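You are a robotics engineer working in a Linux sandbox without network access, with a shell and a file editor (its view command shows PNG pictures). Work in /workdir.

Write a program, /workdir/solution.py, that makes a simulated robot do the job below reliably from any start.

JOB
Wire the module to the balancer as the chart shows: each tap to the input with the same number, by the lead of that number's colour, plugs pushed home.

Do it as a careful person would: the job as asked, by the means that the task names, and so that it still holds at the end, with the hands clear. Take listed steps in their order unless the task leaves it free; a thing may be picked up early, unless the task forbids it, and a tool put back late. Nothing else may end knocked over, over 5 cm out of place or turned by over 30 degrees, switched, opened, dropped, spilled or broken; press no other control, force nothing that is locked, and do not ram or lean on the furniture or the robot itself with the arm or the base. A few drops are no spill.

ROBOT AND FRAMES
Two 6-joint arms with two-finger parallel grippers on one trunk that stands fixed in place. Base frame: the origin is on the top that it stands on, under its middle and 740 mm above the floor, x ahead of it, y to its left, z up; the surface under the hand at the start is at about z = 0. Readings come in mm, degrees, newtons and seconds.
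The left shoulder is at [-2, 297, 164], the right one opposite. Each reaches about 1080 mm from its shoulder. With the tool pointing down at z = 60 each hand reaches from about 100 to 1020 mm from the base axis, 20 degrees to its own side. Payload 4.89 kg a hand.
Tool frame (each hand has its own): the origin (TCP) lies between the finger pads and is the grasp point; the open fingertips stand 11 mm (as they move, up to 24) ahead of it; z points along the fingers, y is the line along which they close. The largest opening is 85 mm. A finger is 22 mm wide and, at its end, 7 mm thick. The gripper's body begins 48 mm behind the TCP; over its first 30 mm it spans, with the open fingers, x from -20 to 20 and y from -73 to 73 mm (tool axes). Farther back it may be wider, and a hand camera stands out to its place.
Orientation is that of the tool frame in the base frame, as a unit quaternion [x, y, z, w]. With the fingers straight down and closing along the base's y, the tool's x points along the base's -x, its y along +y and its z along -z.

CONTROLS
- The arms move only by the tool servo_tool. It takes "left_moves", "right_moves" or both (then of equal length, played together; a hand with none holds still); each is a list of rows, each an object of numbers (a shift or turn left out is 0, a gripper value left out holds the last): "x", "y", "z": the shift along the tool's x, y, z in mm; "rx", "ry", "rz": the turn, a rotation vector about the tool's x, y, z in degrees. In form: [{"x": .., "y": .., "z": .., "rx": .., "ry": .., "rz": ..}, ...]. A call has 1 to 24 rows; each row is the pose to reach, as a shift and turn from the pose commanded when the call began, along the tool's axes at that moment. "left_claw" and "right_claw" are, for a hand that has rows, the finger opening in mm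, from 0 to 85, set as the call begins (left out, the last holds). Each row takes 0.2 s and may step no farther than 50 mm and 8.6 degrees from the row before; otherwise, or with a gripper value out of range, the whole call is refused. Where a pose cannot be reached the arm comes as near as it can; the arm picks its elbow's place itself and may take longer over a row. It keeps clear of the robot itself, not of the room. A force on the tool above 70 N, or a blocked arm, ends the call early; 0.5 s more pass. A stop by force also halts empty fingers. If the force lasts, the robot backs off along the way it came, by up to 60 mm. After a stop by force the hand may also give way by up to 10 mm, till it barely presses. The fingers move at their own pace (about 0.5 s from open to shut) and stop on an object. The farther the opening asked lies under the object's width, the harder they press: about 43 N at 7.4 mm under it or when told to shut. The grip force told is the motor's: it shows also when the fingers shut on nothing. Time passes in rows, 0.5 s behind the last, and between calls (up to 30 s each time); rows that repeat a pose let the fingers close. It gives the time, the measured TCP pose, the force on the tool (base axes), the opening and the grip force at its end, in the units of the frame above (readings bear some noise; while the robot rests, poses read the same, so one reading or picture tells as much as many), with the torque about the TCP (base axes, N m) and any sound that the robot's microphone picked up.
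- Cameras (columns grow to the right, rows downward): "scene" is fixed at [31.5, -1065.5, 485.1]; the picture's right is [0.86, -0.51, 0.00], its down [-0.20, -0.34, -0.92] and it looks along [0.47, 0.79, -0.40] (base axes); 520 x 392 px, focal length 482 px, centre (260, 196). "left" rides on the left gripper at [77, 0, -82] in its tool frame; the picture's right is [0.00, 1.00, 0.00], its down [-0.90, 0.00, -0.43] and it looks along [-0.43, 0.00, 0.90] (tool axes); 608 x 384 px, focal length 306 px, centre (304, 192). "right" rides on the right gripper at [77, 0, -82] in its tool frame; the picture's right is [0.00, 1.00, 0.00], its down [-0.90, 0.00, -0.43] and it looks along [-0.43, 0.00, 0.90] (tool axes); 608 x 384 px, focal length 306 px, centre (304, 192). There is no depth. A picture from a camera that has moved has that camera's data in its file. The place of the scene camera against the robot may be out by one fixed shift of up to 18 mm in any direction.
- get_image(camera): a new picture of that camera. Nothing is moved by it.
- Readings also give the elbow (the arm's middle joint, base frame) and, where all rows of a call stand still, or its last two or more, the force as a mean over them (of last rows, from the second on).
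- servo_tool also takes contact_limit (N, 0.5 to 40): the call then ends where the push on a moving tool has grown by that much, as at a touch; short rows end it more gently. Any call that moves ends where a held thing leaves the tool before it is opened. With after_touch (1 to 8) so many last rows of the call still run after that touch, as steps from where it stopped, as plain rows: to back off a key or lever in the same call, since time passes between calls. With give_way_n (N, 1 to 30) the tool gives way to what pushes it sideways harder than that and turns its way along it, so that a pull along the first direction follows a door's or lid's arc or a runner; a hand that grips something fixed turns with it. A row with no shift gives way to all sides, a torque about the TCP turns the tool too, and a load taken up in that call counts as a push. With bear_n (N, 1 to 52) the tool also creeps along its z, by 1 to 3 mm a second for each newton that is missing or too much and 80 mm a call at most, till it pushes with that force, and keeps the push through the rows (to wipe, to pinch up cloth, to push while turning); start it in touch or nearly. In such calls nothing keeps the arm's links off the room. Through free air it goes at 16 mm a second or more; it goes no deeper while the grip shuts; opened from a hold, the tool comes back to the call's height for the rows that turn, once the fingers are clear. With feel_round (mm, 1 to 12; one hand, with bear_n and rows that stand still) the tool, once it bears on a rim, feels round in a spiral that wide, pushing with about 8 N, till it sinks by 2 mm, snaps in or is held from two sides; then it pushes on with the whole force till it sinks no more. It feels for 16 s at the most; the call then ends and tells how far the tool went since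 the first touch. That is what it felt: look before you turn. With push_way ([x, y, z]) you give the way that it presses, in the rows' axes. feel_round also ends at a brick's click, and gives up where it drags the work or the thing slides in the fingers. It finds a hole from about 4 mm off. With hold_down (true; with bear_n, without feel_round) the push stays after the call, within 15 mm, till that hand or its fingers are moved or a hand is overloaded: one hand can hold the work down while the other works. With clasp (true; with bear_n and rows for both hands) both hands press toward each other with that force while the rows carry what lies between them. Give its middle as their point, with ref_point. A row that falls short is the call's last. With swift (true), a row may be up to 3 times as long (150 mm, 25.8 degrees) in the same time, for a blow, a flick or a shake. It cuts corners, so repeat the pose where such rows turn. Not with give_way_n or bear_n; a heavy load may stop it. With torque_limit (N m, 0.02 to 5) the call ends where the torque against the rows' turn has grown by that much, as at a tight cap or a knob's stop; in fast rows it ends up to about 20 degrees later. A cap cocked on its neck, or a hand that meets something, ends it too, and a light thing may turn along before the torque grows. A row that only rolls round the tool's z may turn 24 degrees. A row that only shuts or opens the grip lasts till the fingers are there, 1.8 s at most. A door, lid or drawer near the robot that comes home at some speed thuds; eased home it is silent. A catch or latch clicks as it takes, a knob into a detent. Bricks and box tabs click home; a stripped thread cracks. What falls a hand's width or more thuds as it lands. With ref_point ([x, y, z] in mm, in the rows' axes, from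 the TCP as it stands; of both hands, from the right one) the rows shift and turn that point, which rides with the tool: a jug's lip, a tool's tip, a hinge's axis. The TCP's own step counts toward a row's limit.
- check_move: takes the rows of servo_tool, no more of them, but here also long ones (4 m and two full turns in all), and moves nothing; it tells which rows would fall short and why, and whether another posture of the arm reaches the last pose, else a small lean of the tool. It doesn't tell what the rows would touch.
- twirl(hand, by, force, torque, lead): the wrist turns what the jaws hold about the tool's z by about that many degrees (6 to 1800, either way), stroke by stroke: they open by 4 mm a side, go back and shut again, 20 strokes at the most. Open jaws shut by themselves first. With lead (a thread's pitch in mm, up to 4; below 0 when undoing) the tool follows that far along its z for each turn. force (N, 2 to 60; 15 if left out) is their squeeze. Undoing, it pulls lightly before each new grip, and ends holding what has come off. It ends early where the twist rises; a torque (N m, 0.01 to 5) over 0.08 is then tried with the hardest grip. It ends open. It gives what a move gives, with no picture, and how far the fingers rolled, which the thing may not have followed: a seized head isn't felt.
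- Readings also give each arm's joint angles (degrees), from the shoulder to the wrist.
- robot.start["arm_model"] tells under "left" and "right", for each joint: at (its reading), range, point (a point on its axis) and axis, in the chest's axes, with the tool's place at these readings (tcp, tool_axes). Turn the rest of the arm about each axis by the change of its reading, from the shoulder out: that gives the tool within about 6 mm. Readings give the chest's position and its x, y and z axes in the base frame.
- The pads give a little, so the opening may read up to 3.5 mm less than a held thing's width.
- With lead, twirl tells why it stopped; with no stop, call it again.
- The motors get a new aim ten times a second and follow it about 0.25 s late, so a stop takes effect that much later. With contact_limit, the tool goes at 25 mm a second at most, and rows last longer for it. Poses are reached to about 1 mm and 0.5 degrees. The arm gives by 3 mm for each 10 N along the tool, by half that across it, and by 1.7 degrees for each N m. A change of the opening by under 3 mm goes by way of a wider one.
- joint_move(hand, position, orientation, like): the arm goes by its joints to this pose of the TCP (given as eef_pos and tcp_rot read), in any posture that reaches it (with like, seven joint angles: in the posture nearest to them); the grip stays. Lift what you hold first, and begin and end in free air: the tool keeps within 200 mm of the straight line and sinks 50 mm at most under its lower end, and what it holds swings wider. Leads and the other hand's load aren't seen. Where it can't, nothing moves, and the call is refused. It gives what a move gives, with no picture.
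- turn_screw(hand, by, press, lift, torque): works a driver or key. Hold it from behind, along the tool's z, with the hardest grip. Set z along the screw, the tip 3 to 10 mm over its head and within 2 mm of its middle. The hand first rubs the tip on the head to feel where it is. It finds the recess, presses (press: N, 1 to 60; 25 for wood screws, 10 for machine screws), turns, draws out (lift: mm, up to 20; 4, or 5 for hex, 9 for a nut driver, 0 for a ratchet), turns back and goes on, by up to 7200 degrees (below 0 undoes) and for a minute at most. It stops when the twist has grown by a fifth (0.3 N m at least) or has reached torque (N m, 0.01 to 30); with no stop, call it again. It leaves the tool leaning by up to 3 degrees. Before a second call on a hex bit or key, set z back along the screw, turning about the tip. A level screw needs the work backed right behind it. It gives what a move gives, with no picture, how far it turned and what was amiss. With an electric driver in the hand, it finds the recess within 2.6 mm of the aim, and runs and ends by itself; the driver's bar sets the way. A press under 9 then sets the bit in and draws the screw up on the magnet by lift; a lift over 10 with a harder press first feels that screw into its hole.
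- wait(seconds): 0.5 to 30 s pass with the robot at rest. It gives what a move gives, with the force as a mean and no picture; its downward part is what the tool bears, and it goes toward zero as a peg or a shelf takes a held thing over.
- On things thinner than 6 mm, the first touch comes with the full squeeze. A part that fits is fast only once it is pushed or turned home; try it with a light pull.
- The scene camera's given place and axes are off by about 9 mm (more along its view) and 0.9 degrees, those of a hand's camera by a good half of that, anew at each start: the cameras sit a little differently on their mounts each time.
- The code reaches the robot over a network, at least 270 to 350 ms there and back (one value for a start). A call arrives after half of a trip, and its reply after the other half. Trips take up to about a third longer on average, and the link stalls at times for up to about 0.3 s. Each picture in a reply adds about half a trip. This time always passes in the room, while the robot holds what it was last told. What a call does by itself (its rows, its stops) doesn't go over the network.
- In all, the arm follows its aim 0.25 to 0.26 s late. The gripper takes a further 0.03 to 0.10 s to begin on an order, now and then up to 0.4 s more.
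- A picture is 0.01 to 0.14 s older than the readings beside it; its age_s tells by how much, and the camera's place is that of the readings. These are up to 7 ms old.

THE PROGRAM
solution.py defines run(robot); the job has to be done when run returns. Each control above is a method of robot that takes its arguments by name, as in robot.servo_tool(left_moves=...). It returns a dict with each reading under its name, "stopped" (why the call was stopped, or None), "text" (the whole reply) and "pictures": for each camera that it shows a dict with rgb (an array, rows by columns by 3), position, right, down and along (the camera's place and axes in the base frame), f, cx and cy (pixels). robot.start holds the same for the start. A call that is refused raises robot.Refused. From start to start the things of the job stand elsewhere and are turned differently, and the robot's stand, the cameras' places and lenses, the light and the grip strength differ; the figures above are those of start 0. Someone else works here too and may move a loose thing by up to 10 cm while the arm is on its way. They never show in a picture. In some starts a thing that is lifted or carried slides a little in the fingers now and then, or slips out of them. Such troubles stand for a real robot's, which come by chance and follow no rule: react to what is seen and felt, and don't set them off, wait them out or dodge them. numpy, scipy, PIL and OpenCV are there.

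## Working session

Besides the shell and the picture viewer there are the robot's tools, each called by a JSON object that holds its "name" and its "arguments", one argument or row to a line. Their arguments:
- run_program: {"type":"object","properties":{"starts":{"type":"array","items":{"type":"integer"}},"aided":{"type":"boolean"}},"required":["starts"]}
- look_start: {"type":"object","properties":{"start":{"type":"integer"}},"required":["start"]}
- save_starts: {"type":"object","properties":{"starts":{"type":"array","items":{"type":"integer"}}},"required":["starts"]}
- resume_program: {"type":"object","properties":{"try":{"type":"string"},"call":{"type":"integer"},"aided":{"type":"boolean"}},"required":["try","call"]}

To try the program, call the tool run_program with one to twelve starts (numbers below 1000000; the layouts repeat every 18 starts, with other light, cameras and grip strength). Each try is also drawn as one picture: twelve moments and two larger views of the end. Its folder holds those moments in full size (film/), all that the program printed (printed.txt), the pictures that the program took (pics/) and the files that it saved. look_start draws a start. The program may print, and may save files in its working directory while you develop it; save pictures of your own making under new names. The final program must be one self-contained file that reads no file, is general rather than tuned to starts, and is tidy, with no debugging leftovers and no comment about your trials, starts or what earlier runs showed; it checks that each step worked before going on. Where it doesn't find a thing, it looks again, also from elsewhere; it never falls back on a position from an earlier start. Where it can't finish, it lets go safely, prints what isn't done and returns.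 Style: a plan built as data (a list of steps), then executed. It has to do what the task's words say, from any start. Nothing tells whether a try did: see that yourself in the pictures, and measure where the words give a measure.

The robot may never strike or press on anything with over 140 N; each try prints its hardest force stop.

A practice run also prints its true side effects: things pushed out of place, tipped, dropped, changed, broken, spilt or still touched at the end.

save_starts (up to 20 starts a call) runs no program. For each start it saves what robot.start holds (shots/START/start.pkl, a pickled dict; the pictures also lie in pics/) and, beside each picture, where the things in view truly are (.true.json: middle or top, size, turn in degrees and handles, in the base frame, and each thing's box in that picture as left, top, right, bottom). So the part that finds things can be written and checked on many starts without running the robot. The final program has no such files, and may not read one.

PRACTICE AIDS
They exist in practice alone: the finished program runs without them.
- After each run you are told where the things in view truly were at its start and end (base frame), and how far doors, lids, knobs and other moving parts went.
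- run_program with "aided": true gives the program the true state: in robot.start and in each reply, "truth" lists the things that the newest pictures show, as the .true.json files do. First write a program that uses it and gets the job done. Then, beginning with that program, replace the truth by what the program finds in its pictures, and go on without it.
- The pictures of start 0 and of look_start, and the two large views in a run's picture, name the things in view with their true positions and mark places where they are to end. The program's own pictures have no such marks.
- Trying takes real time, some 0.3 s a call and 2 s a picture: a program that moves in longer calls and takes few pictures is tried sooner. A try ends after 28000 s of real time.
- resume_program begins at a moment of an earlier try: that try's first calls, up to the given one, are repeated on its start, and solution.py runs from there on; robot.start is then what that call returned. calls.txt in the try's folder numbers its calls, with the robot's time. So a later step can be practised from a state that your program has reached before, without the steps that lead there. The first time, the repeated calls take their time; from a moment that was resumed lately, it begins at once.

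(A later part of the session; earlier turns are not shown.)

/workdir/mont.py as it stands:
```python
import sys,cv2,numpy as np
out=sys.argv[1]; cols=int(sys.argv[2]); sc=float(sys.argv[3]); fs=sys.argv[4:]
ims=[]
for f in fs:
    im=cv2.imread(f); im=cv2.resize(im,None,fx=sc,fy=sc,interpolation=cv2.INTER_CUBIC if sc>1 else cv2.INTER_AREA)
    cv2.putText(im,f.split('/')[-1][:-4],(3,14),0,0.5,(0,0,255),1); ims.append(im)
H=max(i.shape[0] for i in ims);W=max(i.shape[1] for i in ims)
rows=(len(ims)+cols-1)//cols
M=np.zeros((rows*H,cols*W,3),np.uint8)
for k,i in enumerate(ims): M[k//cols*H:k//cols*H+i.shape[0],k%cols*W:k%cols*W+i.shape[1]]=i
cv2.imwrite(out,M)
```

{"name": "run_program", "arguments": {
  "starts": [0,2,9,13]
}}

```text
start 0: the program ran to its end; ended at 29 s after 14 calls; force stops 0; side effects: none; picture: runs/005_start0/film.png
truly, at the start (base frame, mm): black lead middle [334.0, 79.0, 18.0]; black plug middle [503.0, 103.0, 31.0], turned 148.0 degrees; brown lead middle [420.0, 208.0, 4.0]; brown plug middle [539.0, 188.0, 9.0], turned -52.0 degrees; brown plug middle [284.0, 283.0, 7.0], turned -123.0 degrees; red lead middle [399.0, 62.0, 18.0]; red plug middle [532.0, 24.0, 14.0], turned 133.0 degrees; red plug middle [260.0, 17.0, 31.0], turned 90.0 degrees; orange lead middle [432.0, 62.0, 18.0]; orange plug middle [531.0, 49.0, 8.0], turned -34.0 degrees; orange plug middle [260.0, 59.0, 31.0], turned 90.0 degrees; yellow lead middle [348.0, -516.0, 15.0]; yellow plug middle [480.0, -459.0, 31.0], turned 90.0 degrees; yellow plug middle [204.0, -484.0, 8.0], turned -16.0 degrees; green lead middle [520.0, -397.0, 21.0]; green plug middle [650.0, -441.0, 7.0], turned -64.0 degrees
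truly, at the end (base frame, mm): black lead middle [334.0, 79.0, 18.0]; black plug middle [503.0, 103.0, 31.0], turned 148.0 degrees; black plug middle [214.0, 115.0, 7.0], turned -129.0 degrees; brown lead middle [420.0, 208.0, 4.0]; brown plug middle [539.0, 188.0, 9.0], turned -52.0 degrees; brown plug middle [284.0, 283.0, 7.0], turned -123.0 degrees; red lead middle [399.0, 62.0, 18.0]; red plug middle [532.0, 24.0, 14.0], turned 133.0 degrees; red plug middle [260.0, 17.0, 31.0], turned 90.0 degrees; orange lead middle [432.0, 62.0, 18.0]; orange plug middle [531.0, 49.0, 8.0], turned -34.0 degrees; orange plug middle [260.0, 59.0, 31.0], turned 90.0 degrees; yellow lead middle [348.0, -516.0, 15.0]; yellow plug middle [480.0, -459.0, 31.0], turned 90.0 degrees; yellow plug middle [204.0, -484.0, 8.0], turned -16.0 degrees; green lead middle [520.0, -397.0, 21.0]
1797867582.5100753
left [500. 420. 400.] None [500.0, 418.4, 400.0] 3.0 11 3.2575693130493164
right [ 500. -300.  420.] None [498.2, -302.1, 420.1] 4.6 4 1.495690107345581
right [ 500. -200.  480.] None [502.0, -198.4, 481.8] 7.7 11 2.975842237472534
pic 1.8917632102966309
right [ 450. -150.  480.] None [448.9, -149.5, 478.7] 10.2 6 2.4155282974243164
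pic 1.6452152729034424
right [ 450. -150.  480.] None [450.1, -150.0, 480.6] 12.5 4 2.005869150161743
pic 1.8367960453033447
right [ 500. -300.  420.] None [501.5, -300.8, 420.8] 17.9 20 4.32959771156311
left [500. 200. 480.] None [499.2, 202.2, 481.1] 20.9 11 3.24440598487854
pic 2.9899203777313232
left [450. 150. 480.] None [450.5, 148.3, 479.5] 23.9 8 2.6466097831726074
pic 2.2000813484191895
left [500. 420. 400.] None [499.7, 421.4, 400.7] 28.9 18 4.624032020568848
1797867620.084537

start 2: the program ran to its end; ended at 33 s after 14 calls; force stops 0; side effects: none; picture: runs/005_start2/film.png
truly, at the start (base frame, mm): black lead middle [402.0, 141.0, 15.0]; black plug middle [530.0, 90.0, 7.0], turned 61.0 degrees; black plug middle [236.0, 93.0, 31.0], turned 129.0 degrees; brown lead middle [255.0, 162.0, 5.0]; brown plug middle [373.0, 85.0, 10.0], turned 92.0 degrees; brown plug middle [103.0, 160.0, 7.0], turned -22.0 degrees; red lead middle [407.0, 64.0, 13.0]; red plug middle [538.0, -7.0, 8.0], turned 161.0 degrees; red plug middle [303.0, 39.0, 7.0], turned 160.0 degrees; orange lead middle [314.0, 104.0, 19.0]; orange plug middle [480.0, 59.0, 31.0], turned 90.0 degrees; orange plug middle [215.0, 50.0, 12.0], turned -87.0 degrees; yellow lead middle [413.0, -466.0, 24.0]; yellow plug middle [543.0, -459.0, 7.0], turned 5.0 degrees; green lead middle [275.0, -349.0, 42.0]; blue lead middle [329.0, -660.0, 5.0]
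truly, at the end (base frame, mm): black lead middle [402.0, 141.0, 15.0]; black plug middle [530.0, 90.0, 7.0], turned 61.0 degrees; black plug middle [236.0, 93.0, 31.0], turned 129.0 degrees; brown lead middle [255.0, 162.0, 5.0]; brown plug middle [373.0, 85.0, 10.0], turned 92.0 degrees; brown plug middle [103.0, 160.0, 7.0], turned -22.0 degrees; red lead middle [407.0, 64.0, 13.0]; red plug middle [538.0, -7.0, 8.0], turned 161.0 degrees; red plug middle [303.0, 39.0, 7.0], turned 160.0 degrees; orange lead middle [314.0, 104.0, 19.0]; orange plug middle [480.0, 59.0, 31.0], turned 90.0 degrees; orange plug middle [215.0, 50.0, 12.0], turned -87.0 degrees; yellow lead middle [413.0, -466.0, 24.0]; yellow plug middle [543.0, -459.0, 7.0], turned 5.0 degrees; yellow plug middle [229.0, -480.0, 11.0], turned -5.0 degrees; green lead middle [275.0, -349.0, 42.0]
1797867581.7640312
left [500. 420. 400.] None [500.0, 420.7, 400.7] 3.3 12 3.0872268676757812
right [ 500. -300.  420.] None [502.3, -301.0, 418.7] 7.9 15 3.808580160140991
right [ 500. -200.  480.] None [498.0, -198.9, 481.6] 11.7 11 4.399722576141357
pic 1.6722450256347656
right [ 450. -150.  480.] None [450.1, -151.1, 480.1] 14.3 6 3.0181689262390137
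pic 2.1776936054229736
right [ 450. -150.  480.] None [449.2, -149.2, 479.2] 16.4 4 1.6509814262390137
pic 1.9786293506622314
right [ 500. -300.  420.] None [499.7, -300.2, 421.2] 21.7 20 5.1971142292022705
left [500. 200. 480.] None [500.2, 196.9, 479.0] 24.8 11 4.385364294052124
pic 2.8870301246643066
left [450. 150. 480.] None [449.3, 152.4, 481.8] 27.9 8 2.7104461193084717
pic 1.7111485004425049
left [500. 420. 400.] None [500.9, 419.7, 399.2] 32.8 18 5.228582143783569
1797867625.6919088

start 9: the program ran to its end; ended at 27 s after 14 calls; force stops 0; side effects: none; picture: runs/005_start9/film.png
truly, at the start (base frame, mm): black lead middle [336.0, 245.0, 16.0]; black plug middle [480.0, 201.0, 31.0], turned 90.0 degrees; black plug middle [191.0, 181.0, 8.0], turned 30.0 degrees; brown lead middle [247.0, 227.0, 16.0]; brown plug middle [363.0, 125.0, 10.0], turned 128.0 degrees; brown plug middle [116.0, 279.0, 7.0], turned -80.0 degrees; red lead middle [359.0, 116.0, 24.0]; red plug middle [523.0, 122.0, 8.0], turned 126.0 degrees; orange lead middle [370.0, 218.0, 12.0]; orange plug middle [480.0, 159.0, 31.0], turned 90.0 degrees; orange plug middle [260.0, 159.0, 31.0], turned 90.0 degrees; yellow lead middle [370.0, -418.0, 12.0]; yellow plug middle [480.0, -359.0, 31.0], turned 90.0 degrees; yellow plug middle [260.0, -359.0, 31.0], turned 90.0 degrees; green lead middle [416.0, -284.0, 18.0]; green plug middle [568.0, -338.0, 7.0], turned 108.0 degrees
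truly, at the end (base frame, mm): black lead middle [336.0, 245.0, 16.0]; black plug middle [480.0, 201.0, 31.0], turned 90.0 degrees; black plug middle [191.0, 181.0, 8.0], turned 30.0 degrees; brown lead middle [247.0, 227.0, 16.0]; brown plug middle [363.0, 125.0, 10.0], turned 128.0 degrees; brown plug middle [116.0, 279.0, 7.0], turned -80.0 degrees; red lead middle [359.0, 116.0, 24.0]; red plug middle [523.0, 122.0, 8.0], turned 126.0 degrees; orange lead middle [370.0, 218.0, 12.0]; orange plug middle [260.0, 159.0, 31.0], turned 90.0 degrees; yellow lead middle [370.0, -418.0, 12.0]; yellow plug middle [480.0, -359.0, 31.0], turned 90.0 degrees; yellow plug middle [260.0, -359.0, 31.0], turned 90.0 degrees; green lead middle [416.0, -284.0, 18.0]; green plug middle [568.0, -338.0, 7.0], turned 108.0 degrees; green plug middle [316.0, -262.0, 7.0], turned -39.0 degrees
1797867578.7241006
left [500. 420. 400.] None [499.5, 421.2, 400.4] 2.1 6 1.8306355476379395
right [ 500. -300.  420.] None [497.5, -298.3, 418.8] 3.4 2 1.007080316543579
right [ 500. -200.  480.] None [502.7, -201.6, 480.4] 6.4 11 3.09314227104187
pic 1.9471876621246338
right [ 450. -150.  480.] None [449.2, -150.6, 481.2] 9.0 6 2.383359432220459
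pic 1.688589096069336
right [ 450. -150.  480.] None [451.3, -149.5, 479.6] 11.0 4 1.4972212314605713
pic 1.993882179260254
right [ 500. -300.  420.] None [499.0, -298.8, 421.6] 16.3 20 4.997699499130249
left [500. 200. 480.] None [502.6, 197.7, 479.9] 19.4 11 2.4450607299804688
pic 2.6183032989501953
left [450. 150. 480.] None [447.6, 151.3, 479.5] 22.2 8 1.7288482189178467
pic 2.2814905643463135
left [500. 420. 400.] None [501.3, 420.4, 401.2] 27.1 18 4.693068027496338
1797867612.947482

start 13: the program ran to its end; ended at 28 s after 14 calls; force stops 0; side effects: none; picture: runs/005_start13/film.png
truly, at the start (base frame, mm): black lead middle [426.0, 313.0, 18.0]; black plug middle [547.0, 286.0, 7.0], turned -98.0 degrees; black plug middle [260.0, 301.0, 31.0], turned 90.0 degrees; brown lead middle [417.0, 423.0, 4.0]; brown plug middle [572.0, 388.0, 7.0], turned 139.0 degrees; brown plug middle [278.0, 388.0, 7.0], turned -46.0 degrees; red lead middle [437.0, 268.0, 13.0]; red plug middle [540.0, 192.0, 7.0], turned 89.0 degrees; red plug middle [336.0, 199.0, 7.0], turned 13.0 degrees; orange lead middle [398.0, 323.0, 15.0]; orange plug middle [522.0, 261.0, 14.0], turned 2.0 degrees; orange plug middle [260.0, 259.0, 31.0], turned 90.0 degrees; yellow lead middle [474.0, -250.0, 14.0]; yellow plug middle [613.0, -328.0, 7.0], turned -132.0 degrees; yellow plug middle [339.0, -197.0, 12.0], turned 78.0 degrees; green lead middle [364.0, -210.0, 10.0]
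truly, at the end (base frame, mm): black lead middle [426.0, 313.0, 18.0]; black plug middle [547.0, 286.0, 7.0], turned -98.0 degrees; black plug middle [260.0, 301.0, 31.0], turned 90.0 degrees; brown lead middle [417.0, 423.0, 4.0]; brown plug middle [572.0, 388.0, 7.0], turned 139.0 degrees; brown plug middle [278.0, 388.0, 7.0], turned -46.0 degrees; red lead middle [437.0, 268.0, 13.0]; red plug middle [540.0, 192.0, 7.0], turned 89.0 degrees; red plug middle [336.0, 199.0, 7.0], turned 13.0 degrees; orange lead middle [398.0, 323.0, 15.0]; orange plug middle [522.0, 261.0, 14.0], turned 2.0 degrees; orange plug middle [260.0, 259.0, 31.0], turned 90.0 degrees; yellow lead middle [474.0, -250.0, 14.0]; yellow plug middle [613.0, -328.0, 7.0], turned -132.0 degrees; yellow plug middle [339.0, -197.0, 12.0], turned 78.0 degrees; green lead middle [364.0, -210.0, 10.0]
1797867577.8069005
left [500. 420. 400.] None [499.8, 418.0, 400.0] 1.2 2 1.6438112258911133
right [ 500. -300.  420.] None [501.0, -299.9, 421.6] 3.2 6 2.216059923171997
right [ 500. -200.  480.] None [497.9, -199.8, 478.6] 6.3 11 2.221571445465088
pic 2.5567562580108643
right [ 450. -150.  480.] None [450.2, -150.2, 480.3] 8.9 6 2.2553160190582275
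pic 1.6266875267028809
right [ 450. -150.  480.] None [450.3, -150.5, 480.0] 11.1 4 1.9869678020477295
pic 1.8237292766571045
right [ 500. -300.  420.] None [500.8, -298.7, 419.4] 16.7 20 3.697023868560791
left [500. 200. 480.] None [499.5, 201.2, 482.5] 19.7 11 2.9440789222717285
pic 2.9110381603240967
left [450. 150. 480.] None [449.5, 150.0, 479.3] 22.8 8 2.7707834243774414
pic 2.2678511142730713
left [500. 420. 400.] None [501.7, 419.1, 399.0] 27.8 18 3.257512331008911
1797867612.004359
```

```bash
cd /workdir; for R in $(ls -d runs/* | tail -4); do echo $R; head -1 $R/printed.txt; tail -1 $R/printed.txt; done; cat $R/printed.txt;  python3 mont.py v/a.png 5 0.62 $(for R in $(ls -d runs/* | tail -4); do ls $R/pics/*.png | grep -v 000_; done)
```

```text
runs/005_start0
1797867582.5100753
1797867620.084537
runs/005_start13
1797867577.8069005
1797867612.004359
runs/005_start2
1797867581.7640312
1797867625.6919088
runs/005_start9
1797867578.7241006
1797867612.947482
1797867578.7241006
left [500. 420. 400.] None [499.5, 421.2, 400.4] 2.1 6 1.8306355476379395
right [ 500. -300.  420.] None [497.5, -298.3, 418.8] 3.4 2 1.007080316543579
right [ 500. -200.  480.] None [502.7, -201.6, 480.4] 6.4 11 3.09314227104187
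pic 1.9471876621246338
right [ 450. -150.  480.] None [449.2, -150.6, 481.2] 9.0 6 2.383359432220459
pic 1.688589096069336
right [ 450. -150.  480.] None [451.3, -149.5, 479.6] 11.0 4 1.4972212314605713
pic 1.993882179260254
right [ 500. -300.  420.] None [499.0, -298.8, 421.6] 16.3 20 4.997699499130249
left [500. 200. 480.] None [502.6, 197.7, 479.9] 19.4 11 2.4450607299804688
pic 2.6183032989501953
left [450. 150. 480.] None [447.6, 151.3, 479.5] 22.2 8 1.7288482189178467
pic 2.2814905643463135
left [500. 420. 400.] None [501.3, 420.4, 401.2] 27.1 18 4.693068027496338
1797867612.947482
```

View /workdir/v/a.png

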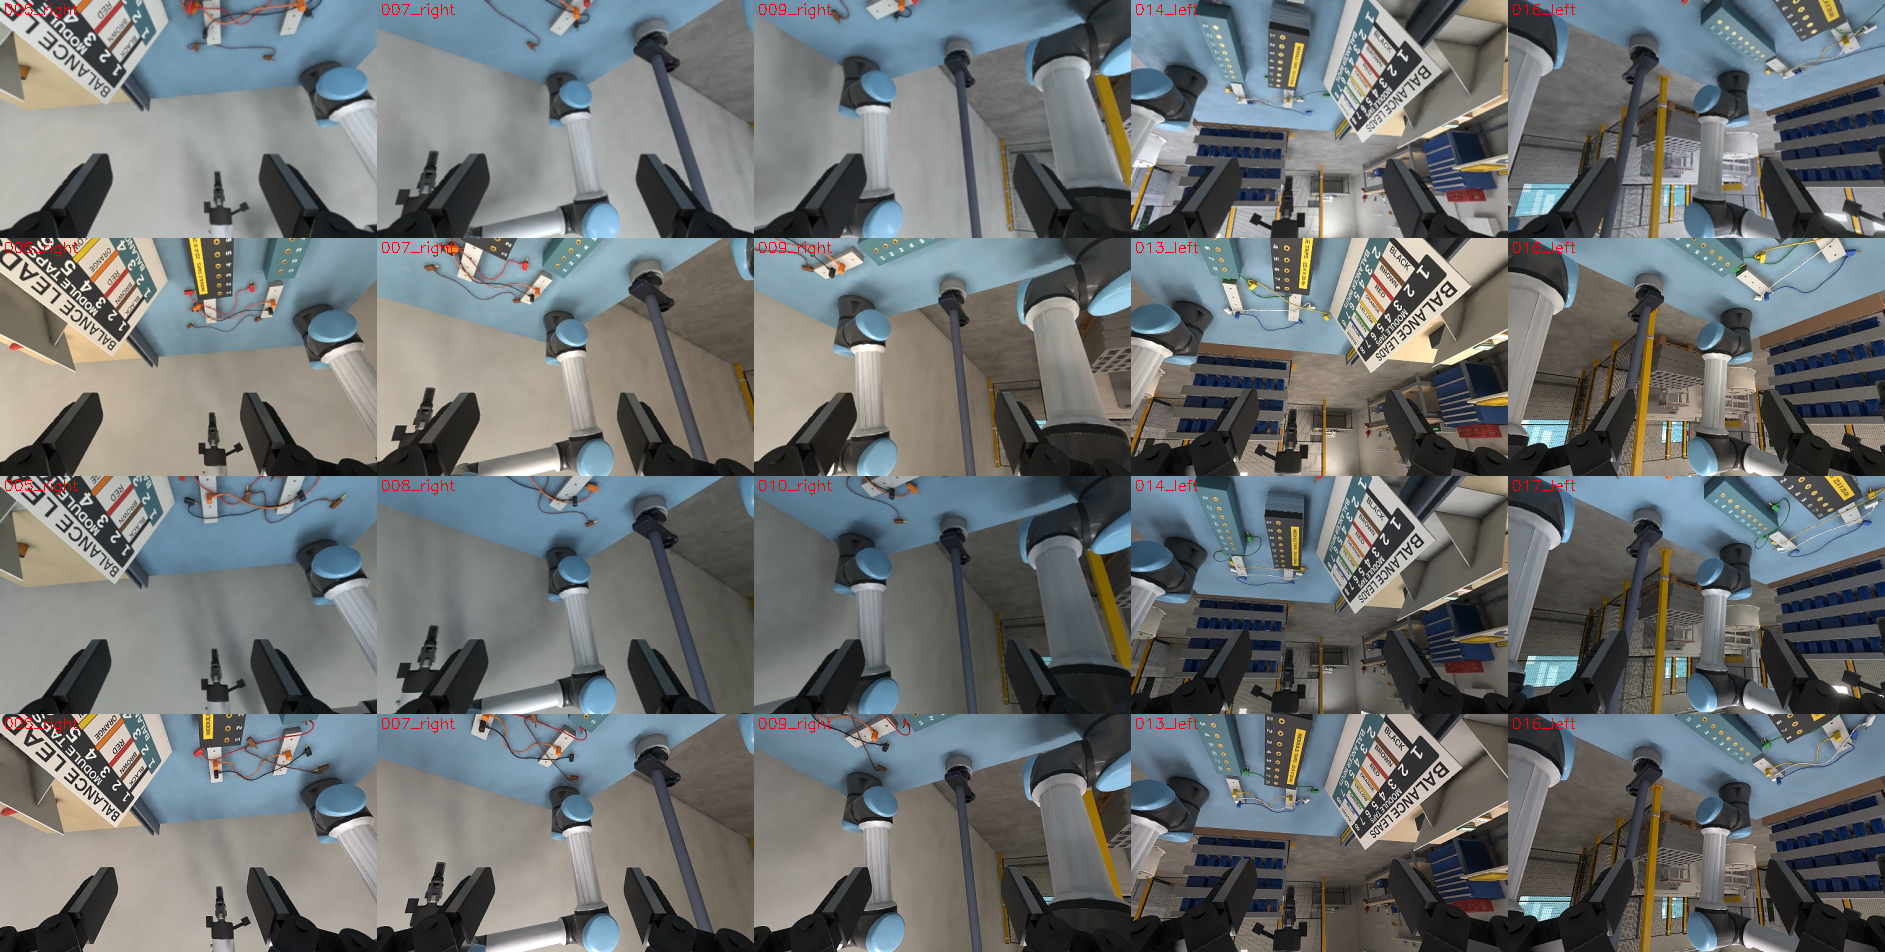

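```bash
cd /workdir; tail -8 runs/004_start0/calls.txt
cat > solution.py <<'EOF'
import numpy as np, pickle, json, time
from scipy.spatial.transform import Rotation as Rot
def run(robot):
    st={'r':robot.wait(seconds=0.5)}
    print(st['r']['text'])
    def pose(h):
        r=st['r']; return np.array(r[h+'_eef_pos']),Rot.from_quat(r[h+'_tcp_rot'])
    def go(h,p,R,**k):
        p0,R0=pose(h); p=np.array(p,float)
        d=R0.inv().apply(p-p0); rv=(R0.inv()*R).as_rotvec(degrees=True)
        n=int(max(1,np.ceil(np.linalg.norm(d)/40),np.ceil(np.linalg.norm(rv)/8)))
        rows=[dict(zip(['x','y','z','rx','ry','rz'],map(float,np.r_[d,rv]*(i+1)/n))) for i in range(n)]
        r=robot.servo_tool(**{h+'_moves':rows},**k); st['r']=r
        print(h,np.round(p),r['stopped'],r[h+'_eef_pos'],r[h+'_joint angles'],r['t'],[l for l in r['text'].split('\n') if 'hard' in l or 'short' in l])
        return r
    D=Rot.from_quat([0,1,0,0])
    R=Rot.from_quat([0.005, 0.996, -0.085, 0.001])
    go('left',[340,0,260],D)
    go('left',[380,300,220],R)
    for y in (360,400,420,440,460,480,500):
        r=go('left',[395,y,190],R)
        if r['stopped']: break
    go('right',[520,-100,400],Rot.from_euler('z',105,degrees=True)*Rot.from_euler('y',-60,degrees=True)*D)
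    robot.get_image(camera='right')
    go('left',[420,200,250],D)
    go('right',[450,-50,300],Rot.from_euler('z',90,degrees=True)*Rot.from_euler('y',-65,degrees=True)*D)
    robot.get_image(camera='right')
    go('left',[420,200,250],D,left_claw=15)
    robot.get_image(camera='right')
    robot.get_image(camera='left')
    go('left',[420,200,250],Rot.from_euler('z',90,degrees=True)*D)
    robot.get_image(camera='right')
    go('left',[420,200,250],Rot.from_euler('z',90,degrees=True)*D,left_claw=40)
    robot.get_image(camera='right')
    robot.get_image(camera='left')
    print(st['r']['text'])
EOF
```

```text
50 74.8 s servo_tool
51 76.2 s wait
52 76.5 s get_image
53 82.7 s servo_tool
54 84.0 s wait
55 84.4 s check_move
56 84.7 s check_move
57 85.1 s check_move
```

{"name": "resume_program", "arguments": {
  "try": "runs/004_start0",
  "call": 53
}}

```text
start 0: the program ran to its end; ended at 112 s after 21 calls; force stops 0; side effects: none; picture: runs/006_start0/film.png
truly, at the start (base frame, mm): black lead middle [334.0, 79.0, 18.0]; black plug middle [503.0, 103.0, 31.0], turned 148.0 degrees; brown lead middle [420.0, 208.0, 4.0]; brown plug middle [539.0, 188.0, 9.0], turned -52.0 degrees; brown plug middle [284.0, 283.0, 7.0], turned -123.0 degrees; red lead middle [399.0, 62.0, 18.0]; red plug middle [532.0, 24.0, 14.0], turned 133.0 degrees; red plug middle [260.0, 17.0, 31.0], turned 90.0 degrees; orange lead middle [432.0, 62.0, 18.0]; orange plug middle [531.0, 49.0, 8.0], turned -34.0 degrees; orange plug middle [260.0, 59.0, 31.0], turned 90.0 degrees; yellow lead middle [348.0, -516.0, 15.0]; yellow plug middle [480.0, -459.0, 31.0], turned 90.0 degrees; yellow plug middle [204.0, -484.0, 8.0], turned -16.0 degrees; green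 lead middle [520.0, -397.0, 21.0]; green plug middle [650.0, -441.0, 7.0], turned -64.0 degrees
truly, at the end (base frame, mm): black lead middle [334.0, 79.0, 18.0]; black plug middle [503.0, 103.0, 31.0], turned 148.0 degrees; black plug middle [214.0, 115.0, 7.0], turned -129.0 degrees; brown lead middle [420.0, 208.0, 4.0]; brown plug middle [539.0, 188.0, 9.0], turned -52.0 degrees; brown plug middle [284.0, 283.0, 7.0], turned -123.0 degrees; red lead middle [399.0, 62.0, 18.0]; red plug middle [260.0, 17.0, 31.0], turned 90.0 degrees; orange lead middle [432.0, 62.0, 18.0]; orange plug middle [260.0, 59.0, 31.0], turned 90.0 degrees; yellow lead middle [348.0, -516.0, 15.0]; yellow plug middle [480.0, -459.0, 31.0], turned 90.0 degrees; yellow plug middle [204.0, -484.0, 8.0], turned -16.0 degrees; green lead middle [520.0, -397.0, 21.0]; green plug middle [650.0, -441.0, 7.0], turned -64.0 degrees; green plug middle [401.0, -360.0, 7.0], turned -138.0 degrees
 so far: 88 N']
left [395. 400. 190.] None [395.1, 400.3, 189.9] [-27.2, -23.1, 0.0, 130.7, 103.4, 81.3, -28.2] 90.5 ['hardest press of base, trunk or arm so far: 88 N']
left [395. 420. 190.] None [395.0, 419.9, 190.2] [-30.4, -22.7, 0.0, 130.4, 102.9, 81.6, -31.4] 91.6 ['hardest press of base, trunk or arm so far: 88 N']
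left [395. 440. 190.] None [395.0, 440.5, 189.8] [-33.4, -22.1, 0.0, 129.9, 102.5, 82.1, -34.0] 92.7 ['hardest press of base, trunk or arm so far: 88 N']
left [395. 460. 190.] stopped in row 1 (left hand): the arm was blocked (forearm on something outside); the commanded pose is now the measured one [393.9, 437.5, 190.0] [-33.0, -22.3, 0.0, 130.0, 102.4, 82.0, -33.8] 94.7 ['hardest press of base, trunk or arm so far: 88 N']
right [ 520. -100.  400.] None [520.2, -99.9, 401.8] [-1.8, 4.0, 0.0, 88.9, 66.5, 34.2, -121.0] 98.6 ['hardest press of base, trunk or arm so far: 88 N']
left [420. 200. 250.] None [418.6, 198.8, 248.3] [13.4, -10.9, 0.0, 114.2, 103.1, 90.4, 13.3] 101.5 ['hardest press of base, trunk or arm so far: 88 N']
right [450. -50. 300.] None [450.3, -50.7, 298.7] [2.3, -5.9, 0.0, 125.7, 124.6, 24.9, -84.9] 103.1 ['hardest press of base, trunk or arm so far: 88 N']
left [420. 200. 250.] None [421.9, 199.7, 250.5] [12.9, -10.9, 0.0, 114.0, 103.2, 90.1, 13.1] 104.7 ['hardest press of base, trunk or arm so far: 88 N']
left [420. 200. 250.] None [419.6, 201.3, 251.2] [12.7, -11.4, 0.0, 114.3, 103.1, 89.9, 102.9] 109.0 ['hardest press of base, trunk or arm so far: 88 N']
left [420. 200. 250.] None [420.5, 199.1, 250.4] [13.1, -10.8, 0.0, 113.9, 102.8, 90.1, 102.6] 110.7 ['hardest press of base, trunk or arm so far: 88 N']
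t: 110.7
left_eef_pos: [420.5, 199.1, 250.4]
left_tcp_rot: [-0.705, 0.71, 0.002, -0.001]
left_wrist_force: [-0.1, 0.4, 0.4]
left_ft_torque: [0.01, -0.03, 0.02]
left_grip_width: 40.3
left_grip_force: 0.1
left_joint angles: [13.1, -10.8, 0.0, 113.9, 102.8, 90.1, 102.6]
left_elbow: [-19.3, 433.2, 584.8]
right_eef_pos: [450.4, -50.3, 298.3]
right_tcp_rot: [0.596, -0.595, -0.381, -0.381]
right_wrist_force: [0.7, 0.6, 1.0]
right_ft_torque: [0.01, 0.01, 0.01]
right_grip_width: 85.0
right_grip_force: 0.0
right_joint angles: [2.3, -5.8, 0.0, 125.7, 124.6, 24.9, -84.8]
right_elbow: [16.9, -416.1, 589.2]
left joints allow a turn about the tool's z of: [270.0, -70.0]
chest position: [0.0, 0.0, 163.9]
chest axes: [[1.0, 0.0, 0.0], [0.0, 1.0, 0.0], [0.0, 0.0, 1.0]]
hardest press of base, trunk or arm so far: 88 N
stops so far: 2
```

```bash
cd /workdir; head -32 runs/006_start0/printed.txt | cut -c1-260 | tail -14; ls runs/006_start0/pics/*.png; python3 mont.py v/a.png 3 1.0 $(ls runs/006_start0/pics/*.png | grep -v 000_ | head -9)
```

```text
right_elbow: [-94.3, -332.2, 551.4]
chest position: [0.0, 0.0, 163.9]
chest axes: [[1.0, 0.0, 0.0], [0.0, 1.0, 0.0], [0.0, 0.0, 1.0]]
hardest press of base, trunk or arm so far: 88 N
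stops so far: 1
left [340.   0. 260.] None [339.0, 0.6, 258.4] [41.0, 0.6, 0.0, 102.5, 103.0, 90.1, 41.0] 85.2 ['hardest press of base, trunk or arm so far: 88 N']
left [380. 300. 220.] None [381.1, 298.2, 222.4] [-9.9, -25.0, 0.0, 127.6, 100.8, 80.1, -10.8] 87.7 ['hardest press of base, trunk or arm so far: 88 N']
left [395. 360. 190.] None [395.3, 359.6, 190.3] [-20.2, -22.9, 0.0, 130.8, 104.7, 80.9, -21.1] 89.2 ['hardest press of base, trunk or arm so far: 88 N']
left [395. 400. 190.] None [395.1, 400.3, 189.9] [-27.2, -23.1, 0.0, 130.7, 103.4, 81.3, -28.2] 90.5 ['hardest press of base, trunk or arm so far: 88 N']
left [395. 420. 190.] None [395.0, 419.9, 190.2] [-30.4, -22.7, 0.0, 130.4, 102.9, 81.6, -31.4] 91.6 ['hardest press of base, trunk or arm so far: 88 N']
left [395. 440. 190.] None [395.0, 440.5, 189.8] [-33.4, -22.1, 0.0, 129.9, 102.5, 82.1, -34.0] 92.7 ['hardest press of base, trunk or arm so far: 88 N']
left [395. 460. 190.] stopped in row 1 (left hand): the arm was blocked (forearm on something outside); the commanded pose is now the measured one [393.9, 437.5, 190.0] [-33.0, -22.3, 0.0, 130.0, 102.4, 82.0, -33.8] 94.7 ['hardest press of base, trunk or arm s
right [ 520. -100.  400.] None [520.2, -99.9, 401.8] [-1.8, 4.0, 0.0, 88.9, 66.5, 34.2, -121.0] 98.6 ['hardest press of base, trunk or arm so far: 88 N']
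left [420. 200. 250.] None [418.6, 198.8, 248.3] [13.4, -10.9, 0.0, 114.2, 103.1, 90.4, 13.3] 101.5 ['hardest press of base, trunk or arm so far: 88 N']
runs/006_start0/pics/079_right.png
runs/006_start0/pics/083_right.png
runs/006_start0/pics/085_right.png
runs/006_start0/pics/086_left.png
runs/006_start0/pics/089_right.png
runs/006_start0/pics/091_right.png
runs/006_start0/pics/092_left.png
```

View /workdir/v/a.png

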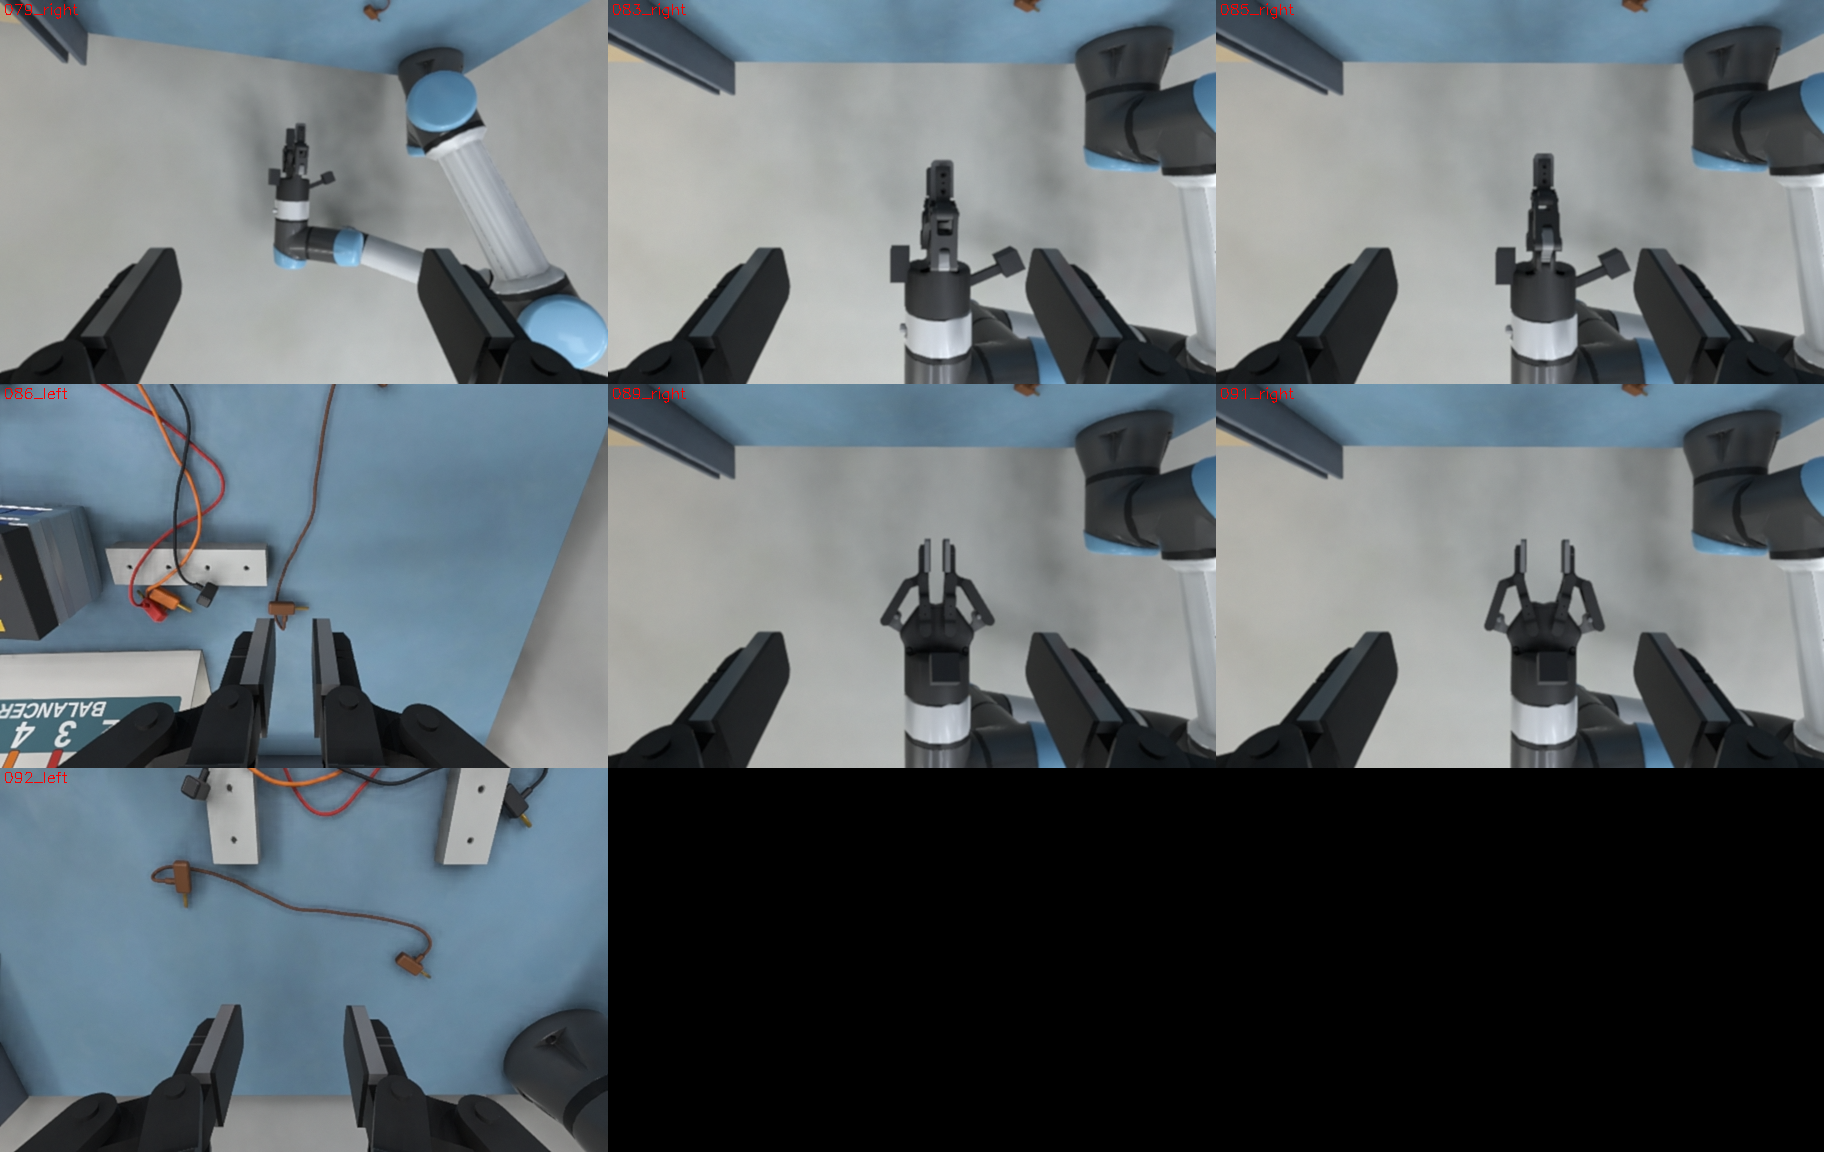

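```bash
cd /workdir
python3 -c "
import pickle,cv2,numpy as np
S=pickle.load(open('calib0.pkl','rb'))
ims=[]
for i in (3,4,5):
    im=S[i]['pic']['rgb'][:,:,::-1]
    ims.append(cv2.resize(im[160:220,250:470],None,fx=7,fy=7,interpolation=cv2.INTER_CUBIC))
im=cv2.imread('runs/003_start0/pics/006_right.png')
ims.append(cv2.resize(im[165:225,290:510],None,fx=7,fy=7,interpolation=cv2.INTER_CUBIC))
cv2.imwrite('v/a.png',cv2.resize(np.vstack(ims),None,fx=.8,fy=.8))
"
```

```text
(no output)
```

View /workdir/v/a.png

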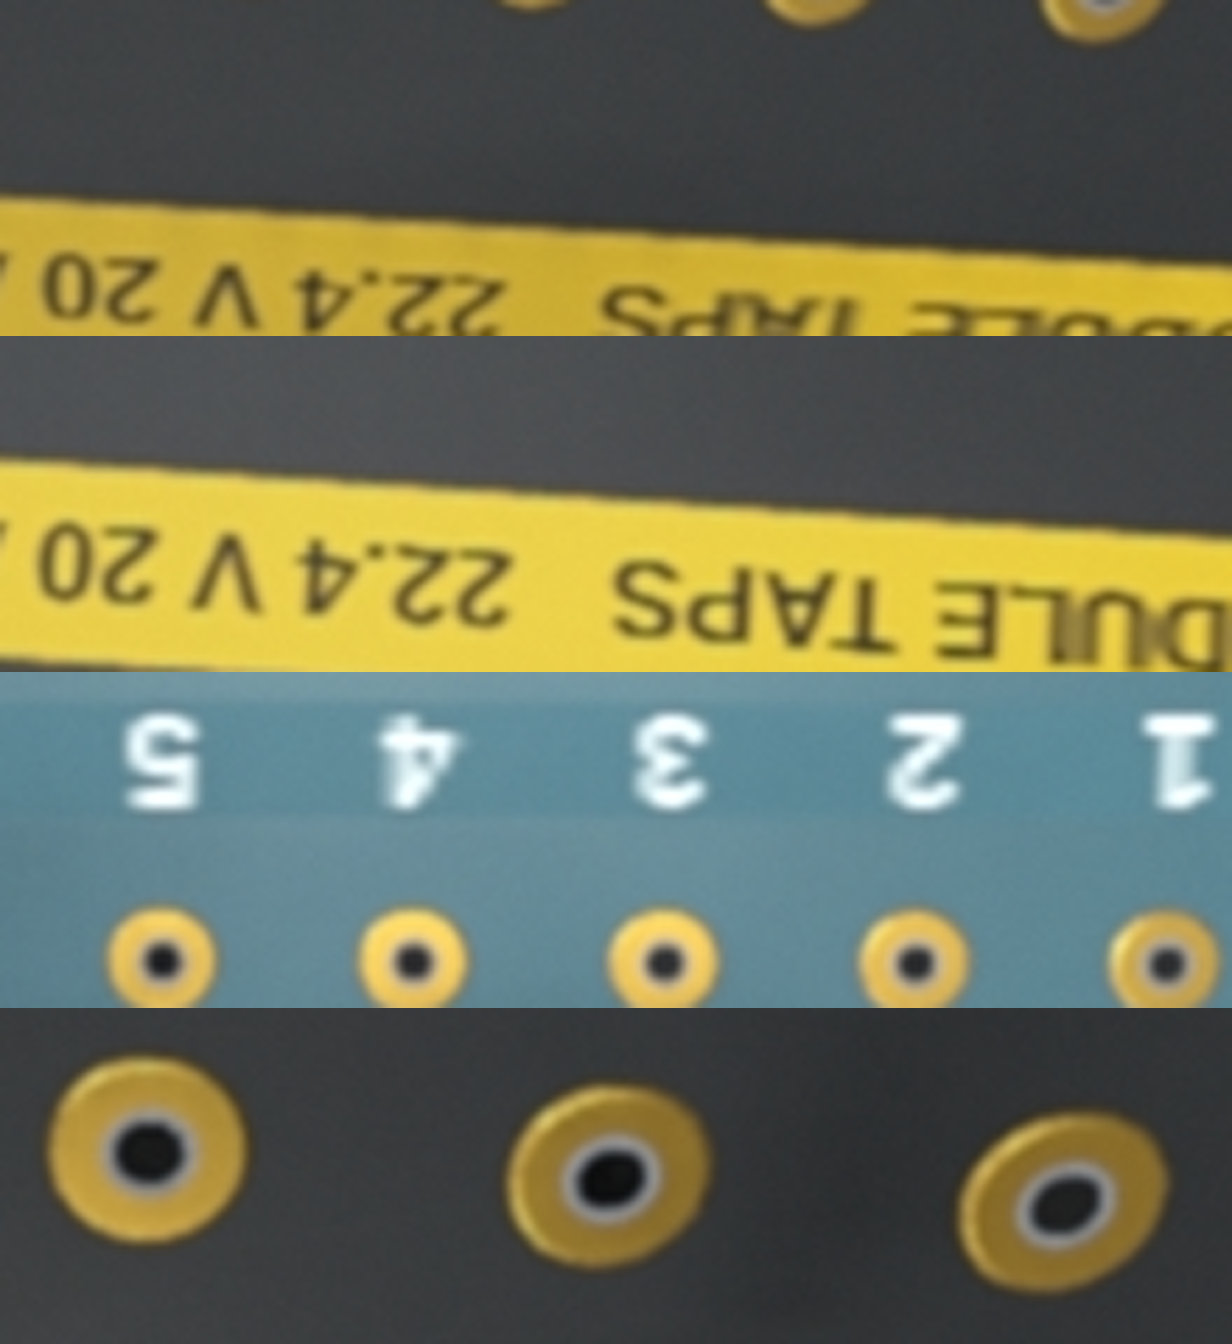

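```bash
cd /workdir; cat > ba0.py <<'EOF'
import pickle,cv2,numpy as np
from scipy.spatial.transform import Rotation as Rot
from scipy.optimize import least_squares
S=pickle.load(open('calib0.pkl','rb'))
def rings(rgb):
    f=rgb.astype(np.float32)
    y=(f[...,0]+f[...,1])/2-f[...,2]
    m=((y>25)&(f[...,0]>f[...,1])).astype(np.uint8)
    cs,hi=cv2.findContours(m,cv2.RETR_CCOMP,cv2.CHAIN_APPROX_NONE)
    out=[]
    for c,h in zip(cs,hi[0]):
        if h[3]>=0 or h[2]<0 or len(c)<12: continue
        (x,yy),(a,b),_=cv2.fitEllipse(c)
        A=cv2.contourArea(c)
        if b>45 or a/b<.5 or abs(A/(np.pi*a*b/4)-1)>.08: continue
        fill=cv2.drawContours(np.zeros_like(m),[c],-1,1,-1)
        big=cv2.dilate(fill,np.ones((5,5),np.uint8)); rim=cv2.dilate(fill,np.ones((7,7),np.uint8))-big
        bg=np.median(y[rim>0]); fg=np.percentile(y[(fill&m)>0],40)
        w=np.clip(((y-bg)/(fg-bg)-.2)/.6,0,1)*big; w[cv2.erode(fill,np.ones((5,5),np.uint8))>0]=1
        M=cv2.moments(w.astype(np.float32))
        out.append((M['m10']/M['m00'],M['m01']/M['m00'],np.sqrt(M['m00']*4/np.pi)))
    return np.array(out)
for s in S:
    p=s['pic']; R=Rot.from_quat(s['rot']); s['R']=R
    s['C']=np.array([p['right'],p['down'],p['along']]).T
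    s['rings']=rings(p['rgb'])
    print(s['h'],len(s['rings']),np.round(R.inv().apply(np.array(p['position'])-s['pos']),1),np.round(R.inv().apply(p['along']),4),p['age_s'])
def socks(g):
    out=[]
    for k in range(2):
        x,y,z,a,pitch=g[5*k:5*k+5]
        out+= [[x-np.sin(a)*pitch*(3.5-i),y+np.cos(a)*pitch*(3.5-i),z] for i in range(8)]
    return np.array(out)
def proj(s,P,c):
    p=s['pic']; X=(P-np.array(p['position']))@s['C']
    X=Rot.from_rotvec(c[3:6]).apply(X)+c[:3]
    u=X[:,:2]/X[:,2:]; u=u*(1+c[7]*(u**2).sum(1,keepdims=True))
    return u*(p['f']+c[6])+[p['cx']-.5,p['cy']-.5],X[:,2]
x=np.r_[455,-187,90,0.05,26,262,-200,55,0,26,np.zeros(16)]
def split(x,h): return x[10:18] if h=='left' else x[18:26]
# first guess from two views
for s in (S[3],S[5]):
    p=s['pic']; r=s['rings']
    d=np.c_[(r[:,0]-304)/p['f'],(r[:,1]-192)/p['f'],np.ones(len(r))]@s['C'].T
    for z in (50,85):
        P=p['position']+d*((z-p['position'][2])/d[:,2])[:,None]
        print(z,np.round(P[np.argsort(P[:,1])][:,:2]).tolist())
for it,thr in enumerate((12,8,4,2,2)):
    obs=[]
    for s in S:
        uv,_=proj(s,socks(x),split(x,s['h']))
        for r in s['rings']:
            d=np.linalg.norm(uv-r[:2],axis=1)
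            if d.min()<thr: obs.append((s,d.argmin(),r))
    lens=it==4
    def res(x):
        K=socks(x)
        return np.r_[np.concatenate([proj(s,K[[i]],split(x,s['h']))[0][0]-r[:2] for s,i,r in obs]),x[[16,17,24,25]]*(0 if lens else 1000)]
    o=least_squares(res,x,loss='soft_l1',f_scale=.5,x_scale='jac'); x=o.x
    print(len(obs),np.sqrt((o.fun**2).mean()).round(3)); print(x[:10].round(3)); print(x[10:18].round(4),x[18:].round(4))
    if it>=3:
      for s in S:
        e=np.array([proj(s,socks(x)[[i]],split(x,s['h']))[0][0]-r[:2] for s2,i,r in obs if s2 is s])
        if len(e): print('   ',len(e),e.mean(0).round(2),e.std(0).round(2))
print('dia',np.median([r[2]*proj(s,socks(x)[[i]],split(x,s['h']))[1][0]/305.8 for s,i,r in obs]))
EOF
python3 ba0.py
```

```text
right 7 [ 76.2  -0.  -81.5] [-0.4325  0.0041  0.9017] 0.036
right 16 [ 76.4  -0.4 -81.4] [-4.332e-01 -1.000e-04  9.013e-01] 0.039
right 14 [ 76.6   0.6 -81.4] [-0.4286  0.0024  0.9035] 0.043
right 8 [ 76.3   0.3 -81.7] [-0.4317  0.002   0.9019] 0.046
right 7 [ 76.4   0.2 -81.9] [-0.4318  0.0028  0.902 ] 0.034
right 8 [ 76.2   0.2 -81.5] [-0.4333  0.0022  0.9013] 0.036
right 10 [ 76.3   0.1 -81.6] [-0.4311  0.0012  0.9022] 0.022
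right 12 [ 76.2   0.2 -81.4] [-0.4315  0.0013  0.9021] 0.044
left 10 [ 77.3   1.2 -81.7] [-0.4323  0.0022  0.9018] 0.054
left 14 [ 76.3   0.8 -81.9] [-0.4337 -0.0012  0.9011] 0.047
left 13 [ 78.    0.3 -82.2] [-0.4298  0.0023  0.9029] 0.035
left 8 [ 77.2   1.3 -82. ] [-0.4324  0.0019  0.9017] 0.051
left 8 [ 77.6   1.2 -81.7] [-0.4319  0.0024  0.902 ] 0.052
left 8 [ 77.1   0.7 -82.1] [-0.4311  0.0029  0.9023] 0.045
left 12 [ 77.    1.  -82.6] [-0.4319  0.0015  0.9018] 0.036
left 15 [ 77.1   1.2 -81.4] [-0.4326  0.0016  0.9016] 0.035
50 [[453.0, -290.0], [455.0, -249.0], [458.0, -208.0], [461.0, -167.0], [463.0, -126.0], [466.0, -85.0], [468.0, -44.0], [471.0, -3.0]]
85 [[443.0, -276.0], [445.0, -241.0], [447.0, -207.0], [449.0, -172.0], [451.0, -137.0], [454.0, -102.0], [456.0, -68.0], [458.0, -33.0]]
50 [[275.0, -317.0], [275.0, -284.0], [275.0, -251.0], [275.0, -218.0], [275.0, -185.0], [275.0, -152.0], [275.0, -119.0], [275.0, -86.0]]
85 [[269.0, -298.0], [269.0, -271.0], [269.0, -243.0], [269.0, -215.0], [269.0, -187.0], [269.0, -159.0], [269.0, -132.0], [269.0, -104.0]]
57 4.06
[ 4.48057e+02 -1.83007e+02  9.32320e+01  2.40000e-02  2.47560e+01
  2.83701e+02 -2.04863e+02  5.90980e+01  4.20000e-02  2.70570e+01]
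[-21.2444  12.8055 -32.0075   0.0398   0.0567   0.0594  -0.      -0.    ] [-16.6304   8.619  -30.5371   0.0364   0.0437   0.0653  -0.      -0.    ]
97 3.409
[ 4.47577e+02 -1.87743e+02  9.98730e+01 -5.50000e-02  3.05110e+01
  2.76949e+02 -1.98977e+02  5.49410e+01 -0.00000e+00  3.07420e+01]
[-3.4804e+00 -6.0760e-01 -7.6552e+00 -1.0400e-02 -3.4000e-03  9.8000e-03
  0.0000e+00  0.0000e+00] [-3.0965e+00 -2.1625e+00 -1.0751e+01 -6.0000e-04  3.0000e-03  4.5000e-03
 -0.0000e+00 -0.0000e+00]
161 0.269
[ 4.47407e+02 -1.87917e+02  1.00335e+02 -5.90000e-02  3.09430e+01
  2.76062e+02 -1.98778e+02  5.48790e+01  1.00000e-03  3.09900e+01]
[-2.7161 -1.9071 -5.2197 -0.0152 -0.0065  0.0096  0.      0.    ] [-2.3304e+00 -3.0652e+00 -8.6332e+00 -3.9000e-03  4.0000e-04  3.0000e-03
 -0.0000e+00 -0.0000e+00]
161 0.269
[ 4.47407e+02 -1.87917e+02  1.00335e+02 -5.90000e-02  3.09430e+01
  2.76062e+02 -1.98778e+02  5.48790e+01  1.00000e-03  3.09900e+01]
[-2.7161 -1.9071 -5.2197 -0.0152 -0.0065  0.0096  0.      0.    ] [-2.3304e+00 -3.0652e+00 -8.6332e+00 -3.9000e-03  4.0000e-04  3.0000e-03
 -0.0000e+00 -0.0000e+00]
    7 [ 0.11 -0.26] [0.04 0.03]
    15 [0.12 0.39] [0.07 0.12]
    13 [-0.43 -0.16] [0.08 0.12]
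    7 [0.08 0.19] [0.03 0.09]
    6 [ 0.05 -0.29] [0.06 0.03]
    8 [-0.19 -0.07] [0.03 0.05]
    10 [0.06 0.15] [0.07 0.04]
    12 [ 0.18 -0.14] [0.09 0.18]
    9 [-0.12  0.24] [0.07 0.03]
    13 [-0.16 -0.53] [0.05 0.11]
    12 [0.58 0.38] [0.09 0.1 ]
    7 [-0.21 -0.29] [0.07 0.03]
    7 [0.12 0.39] [0.11 0.07]
    8 [0.21 0.09] [0.09 0.1 ]
    12 [-0.06 -0.02] [0.04 0.1 ]
    15 [-0.13 -0.1 ] [0.14 0.08]
161 0.263
[ 4.47394e+02 -1.87926e+02  1.00352e+02 -5.90000e-02  3.09480e+01
  2.76093e+02 -1.98786e+02  5.48590e+01  1.00000e-03  3.09910e+01]
[-2.6641 -1.948  -4.0334 -0.0153 -0.0067  0.0097  0.8701  0.0108] [-2.3172e+00 -3.0143e+00 -8.8490e+00 -3.6000e-03  4.0000e-04  3.2000e-03
  1.2550e-01 -6.9000e-03]
    7 [ 0.12 -0.27] [0.04 0.03]
    15 [0.1  0.38] [0.07 0.12]
    13 [-0.38 -0.15] [0.07 0.13]
    7 [0.07 0.16] [0.11 0.07]
    6 [ 0.04 -0.34] [0.04 0.03]
    8 [-0.18 -0.02] [0.05 0.05]
    10 [0.07 0.13] [0.08 0.07]
    12 [ 0.19 -0.14] [0.1  0.17]
    9 [-0.12  0.22] [0.11 0.05]
    13 [-0.15 -0.53] [0.08 0.12]
    12 [0.51 0.36] [0.14 0.11]
    7 [-0.19 -0.27] [0.13 0.06]
    7 [0.13 0.41] [0.13 0.06]
    8 [0.2  0.06] [0.11 0.09]
    12 [-0.07 -0.01] [0.05 0.08]
    15 [-0.14 -0.09] [0.17 0.1 ]
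dia 14.15182106540556
```

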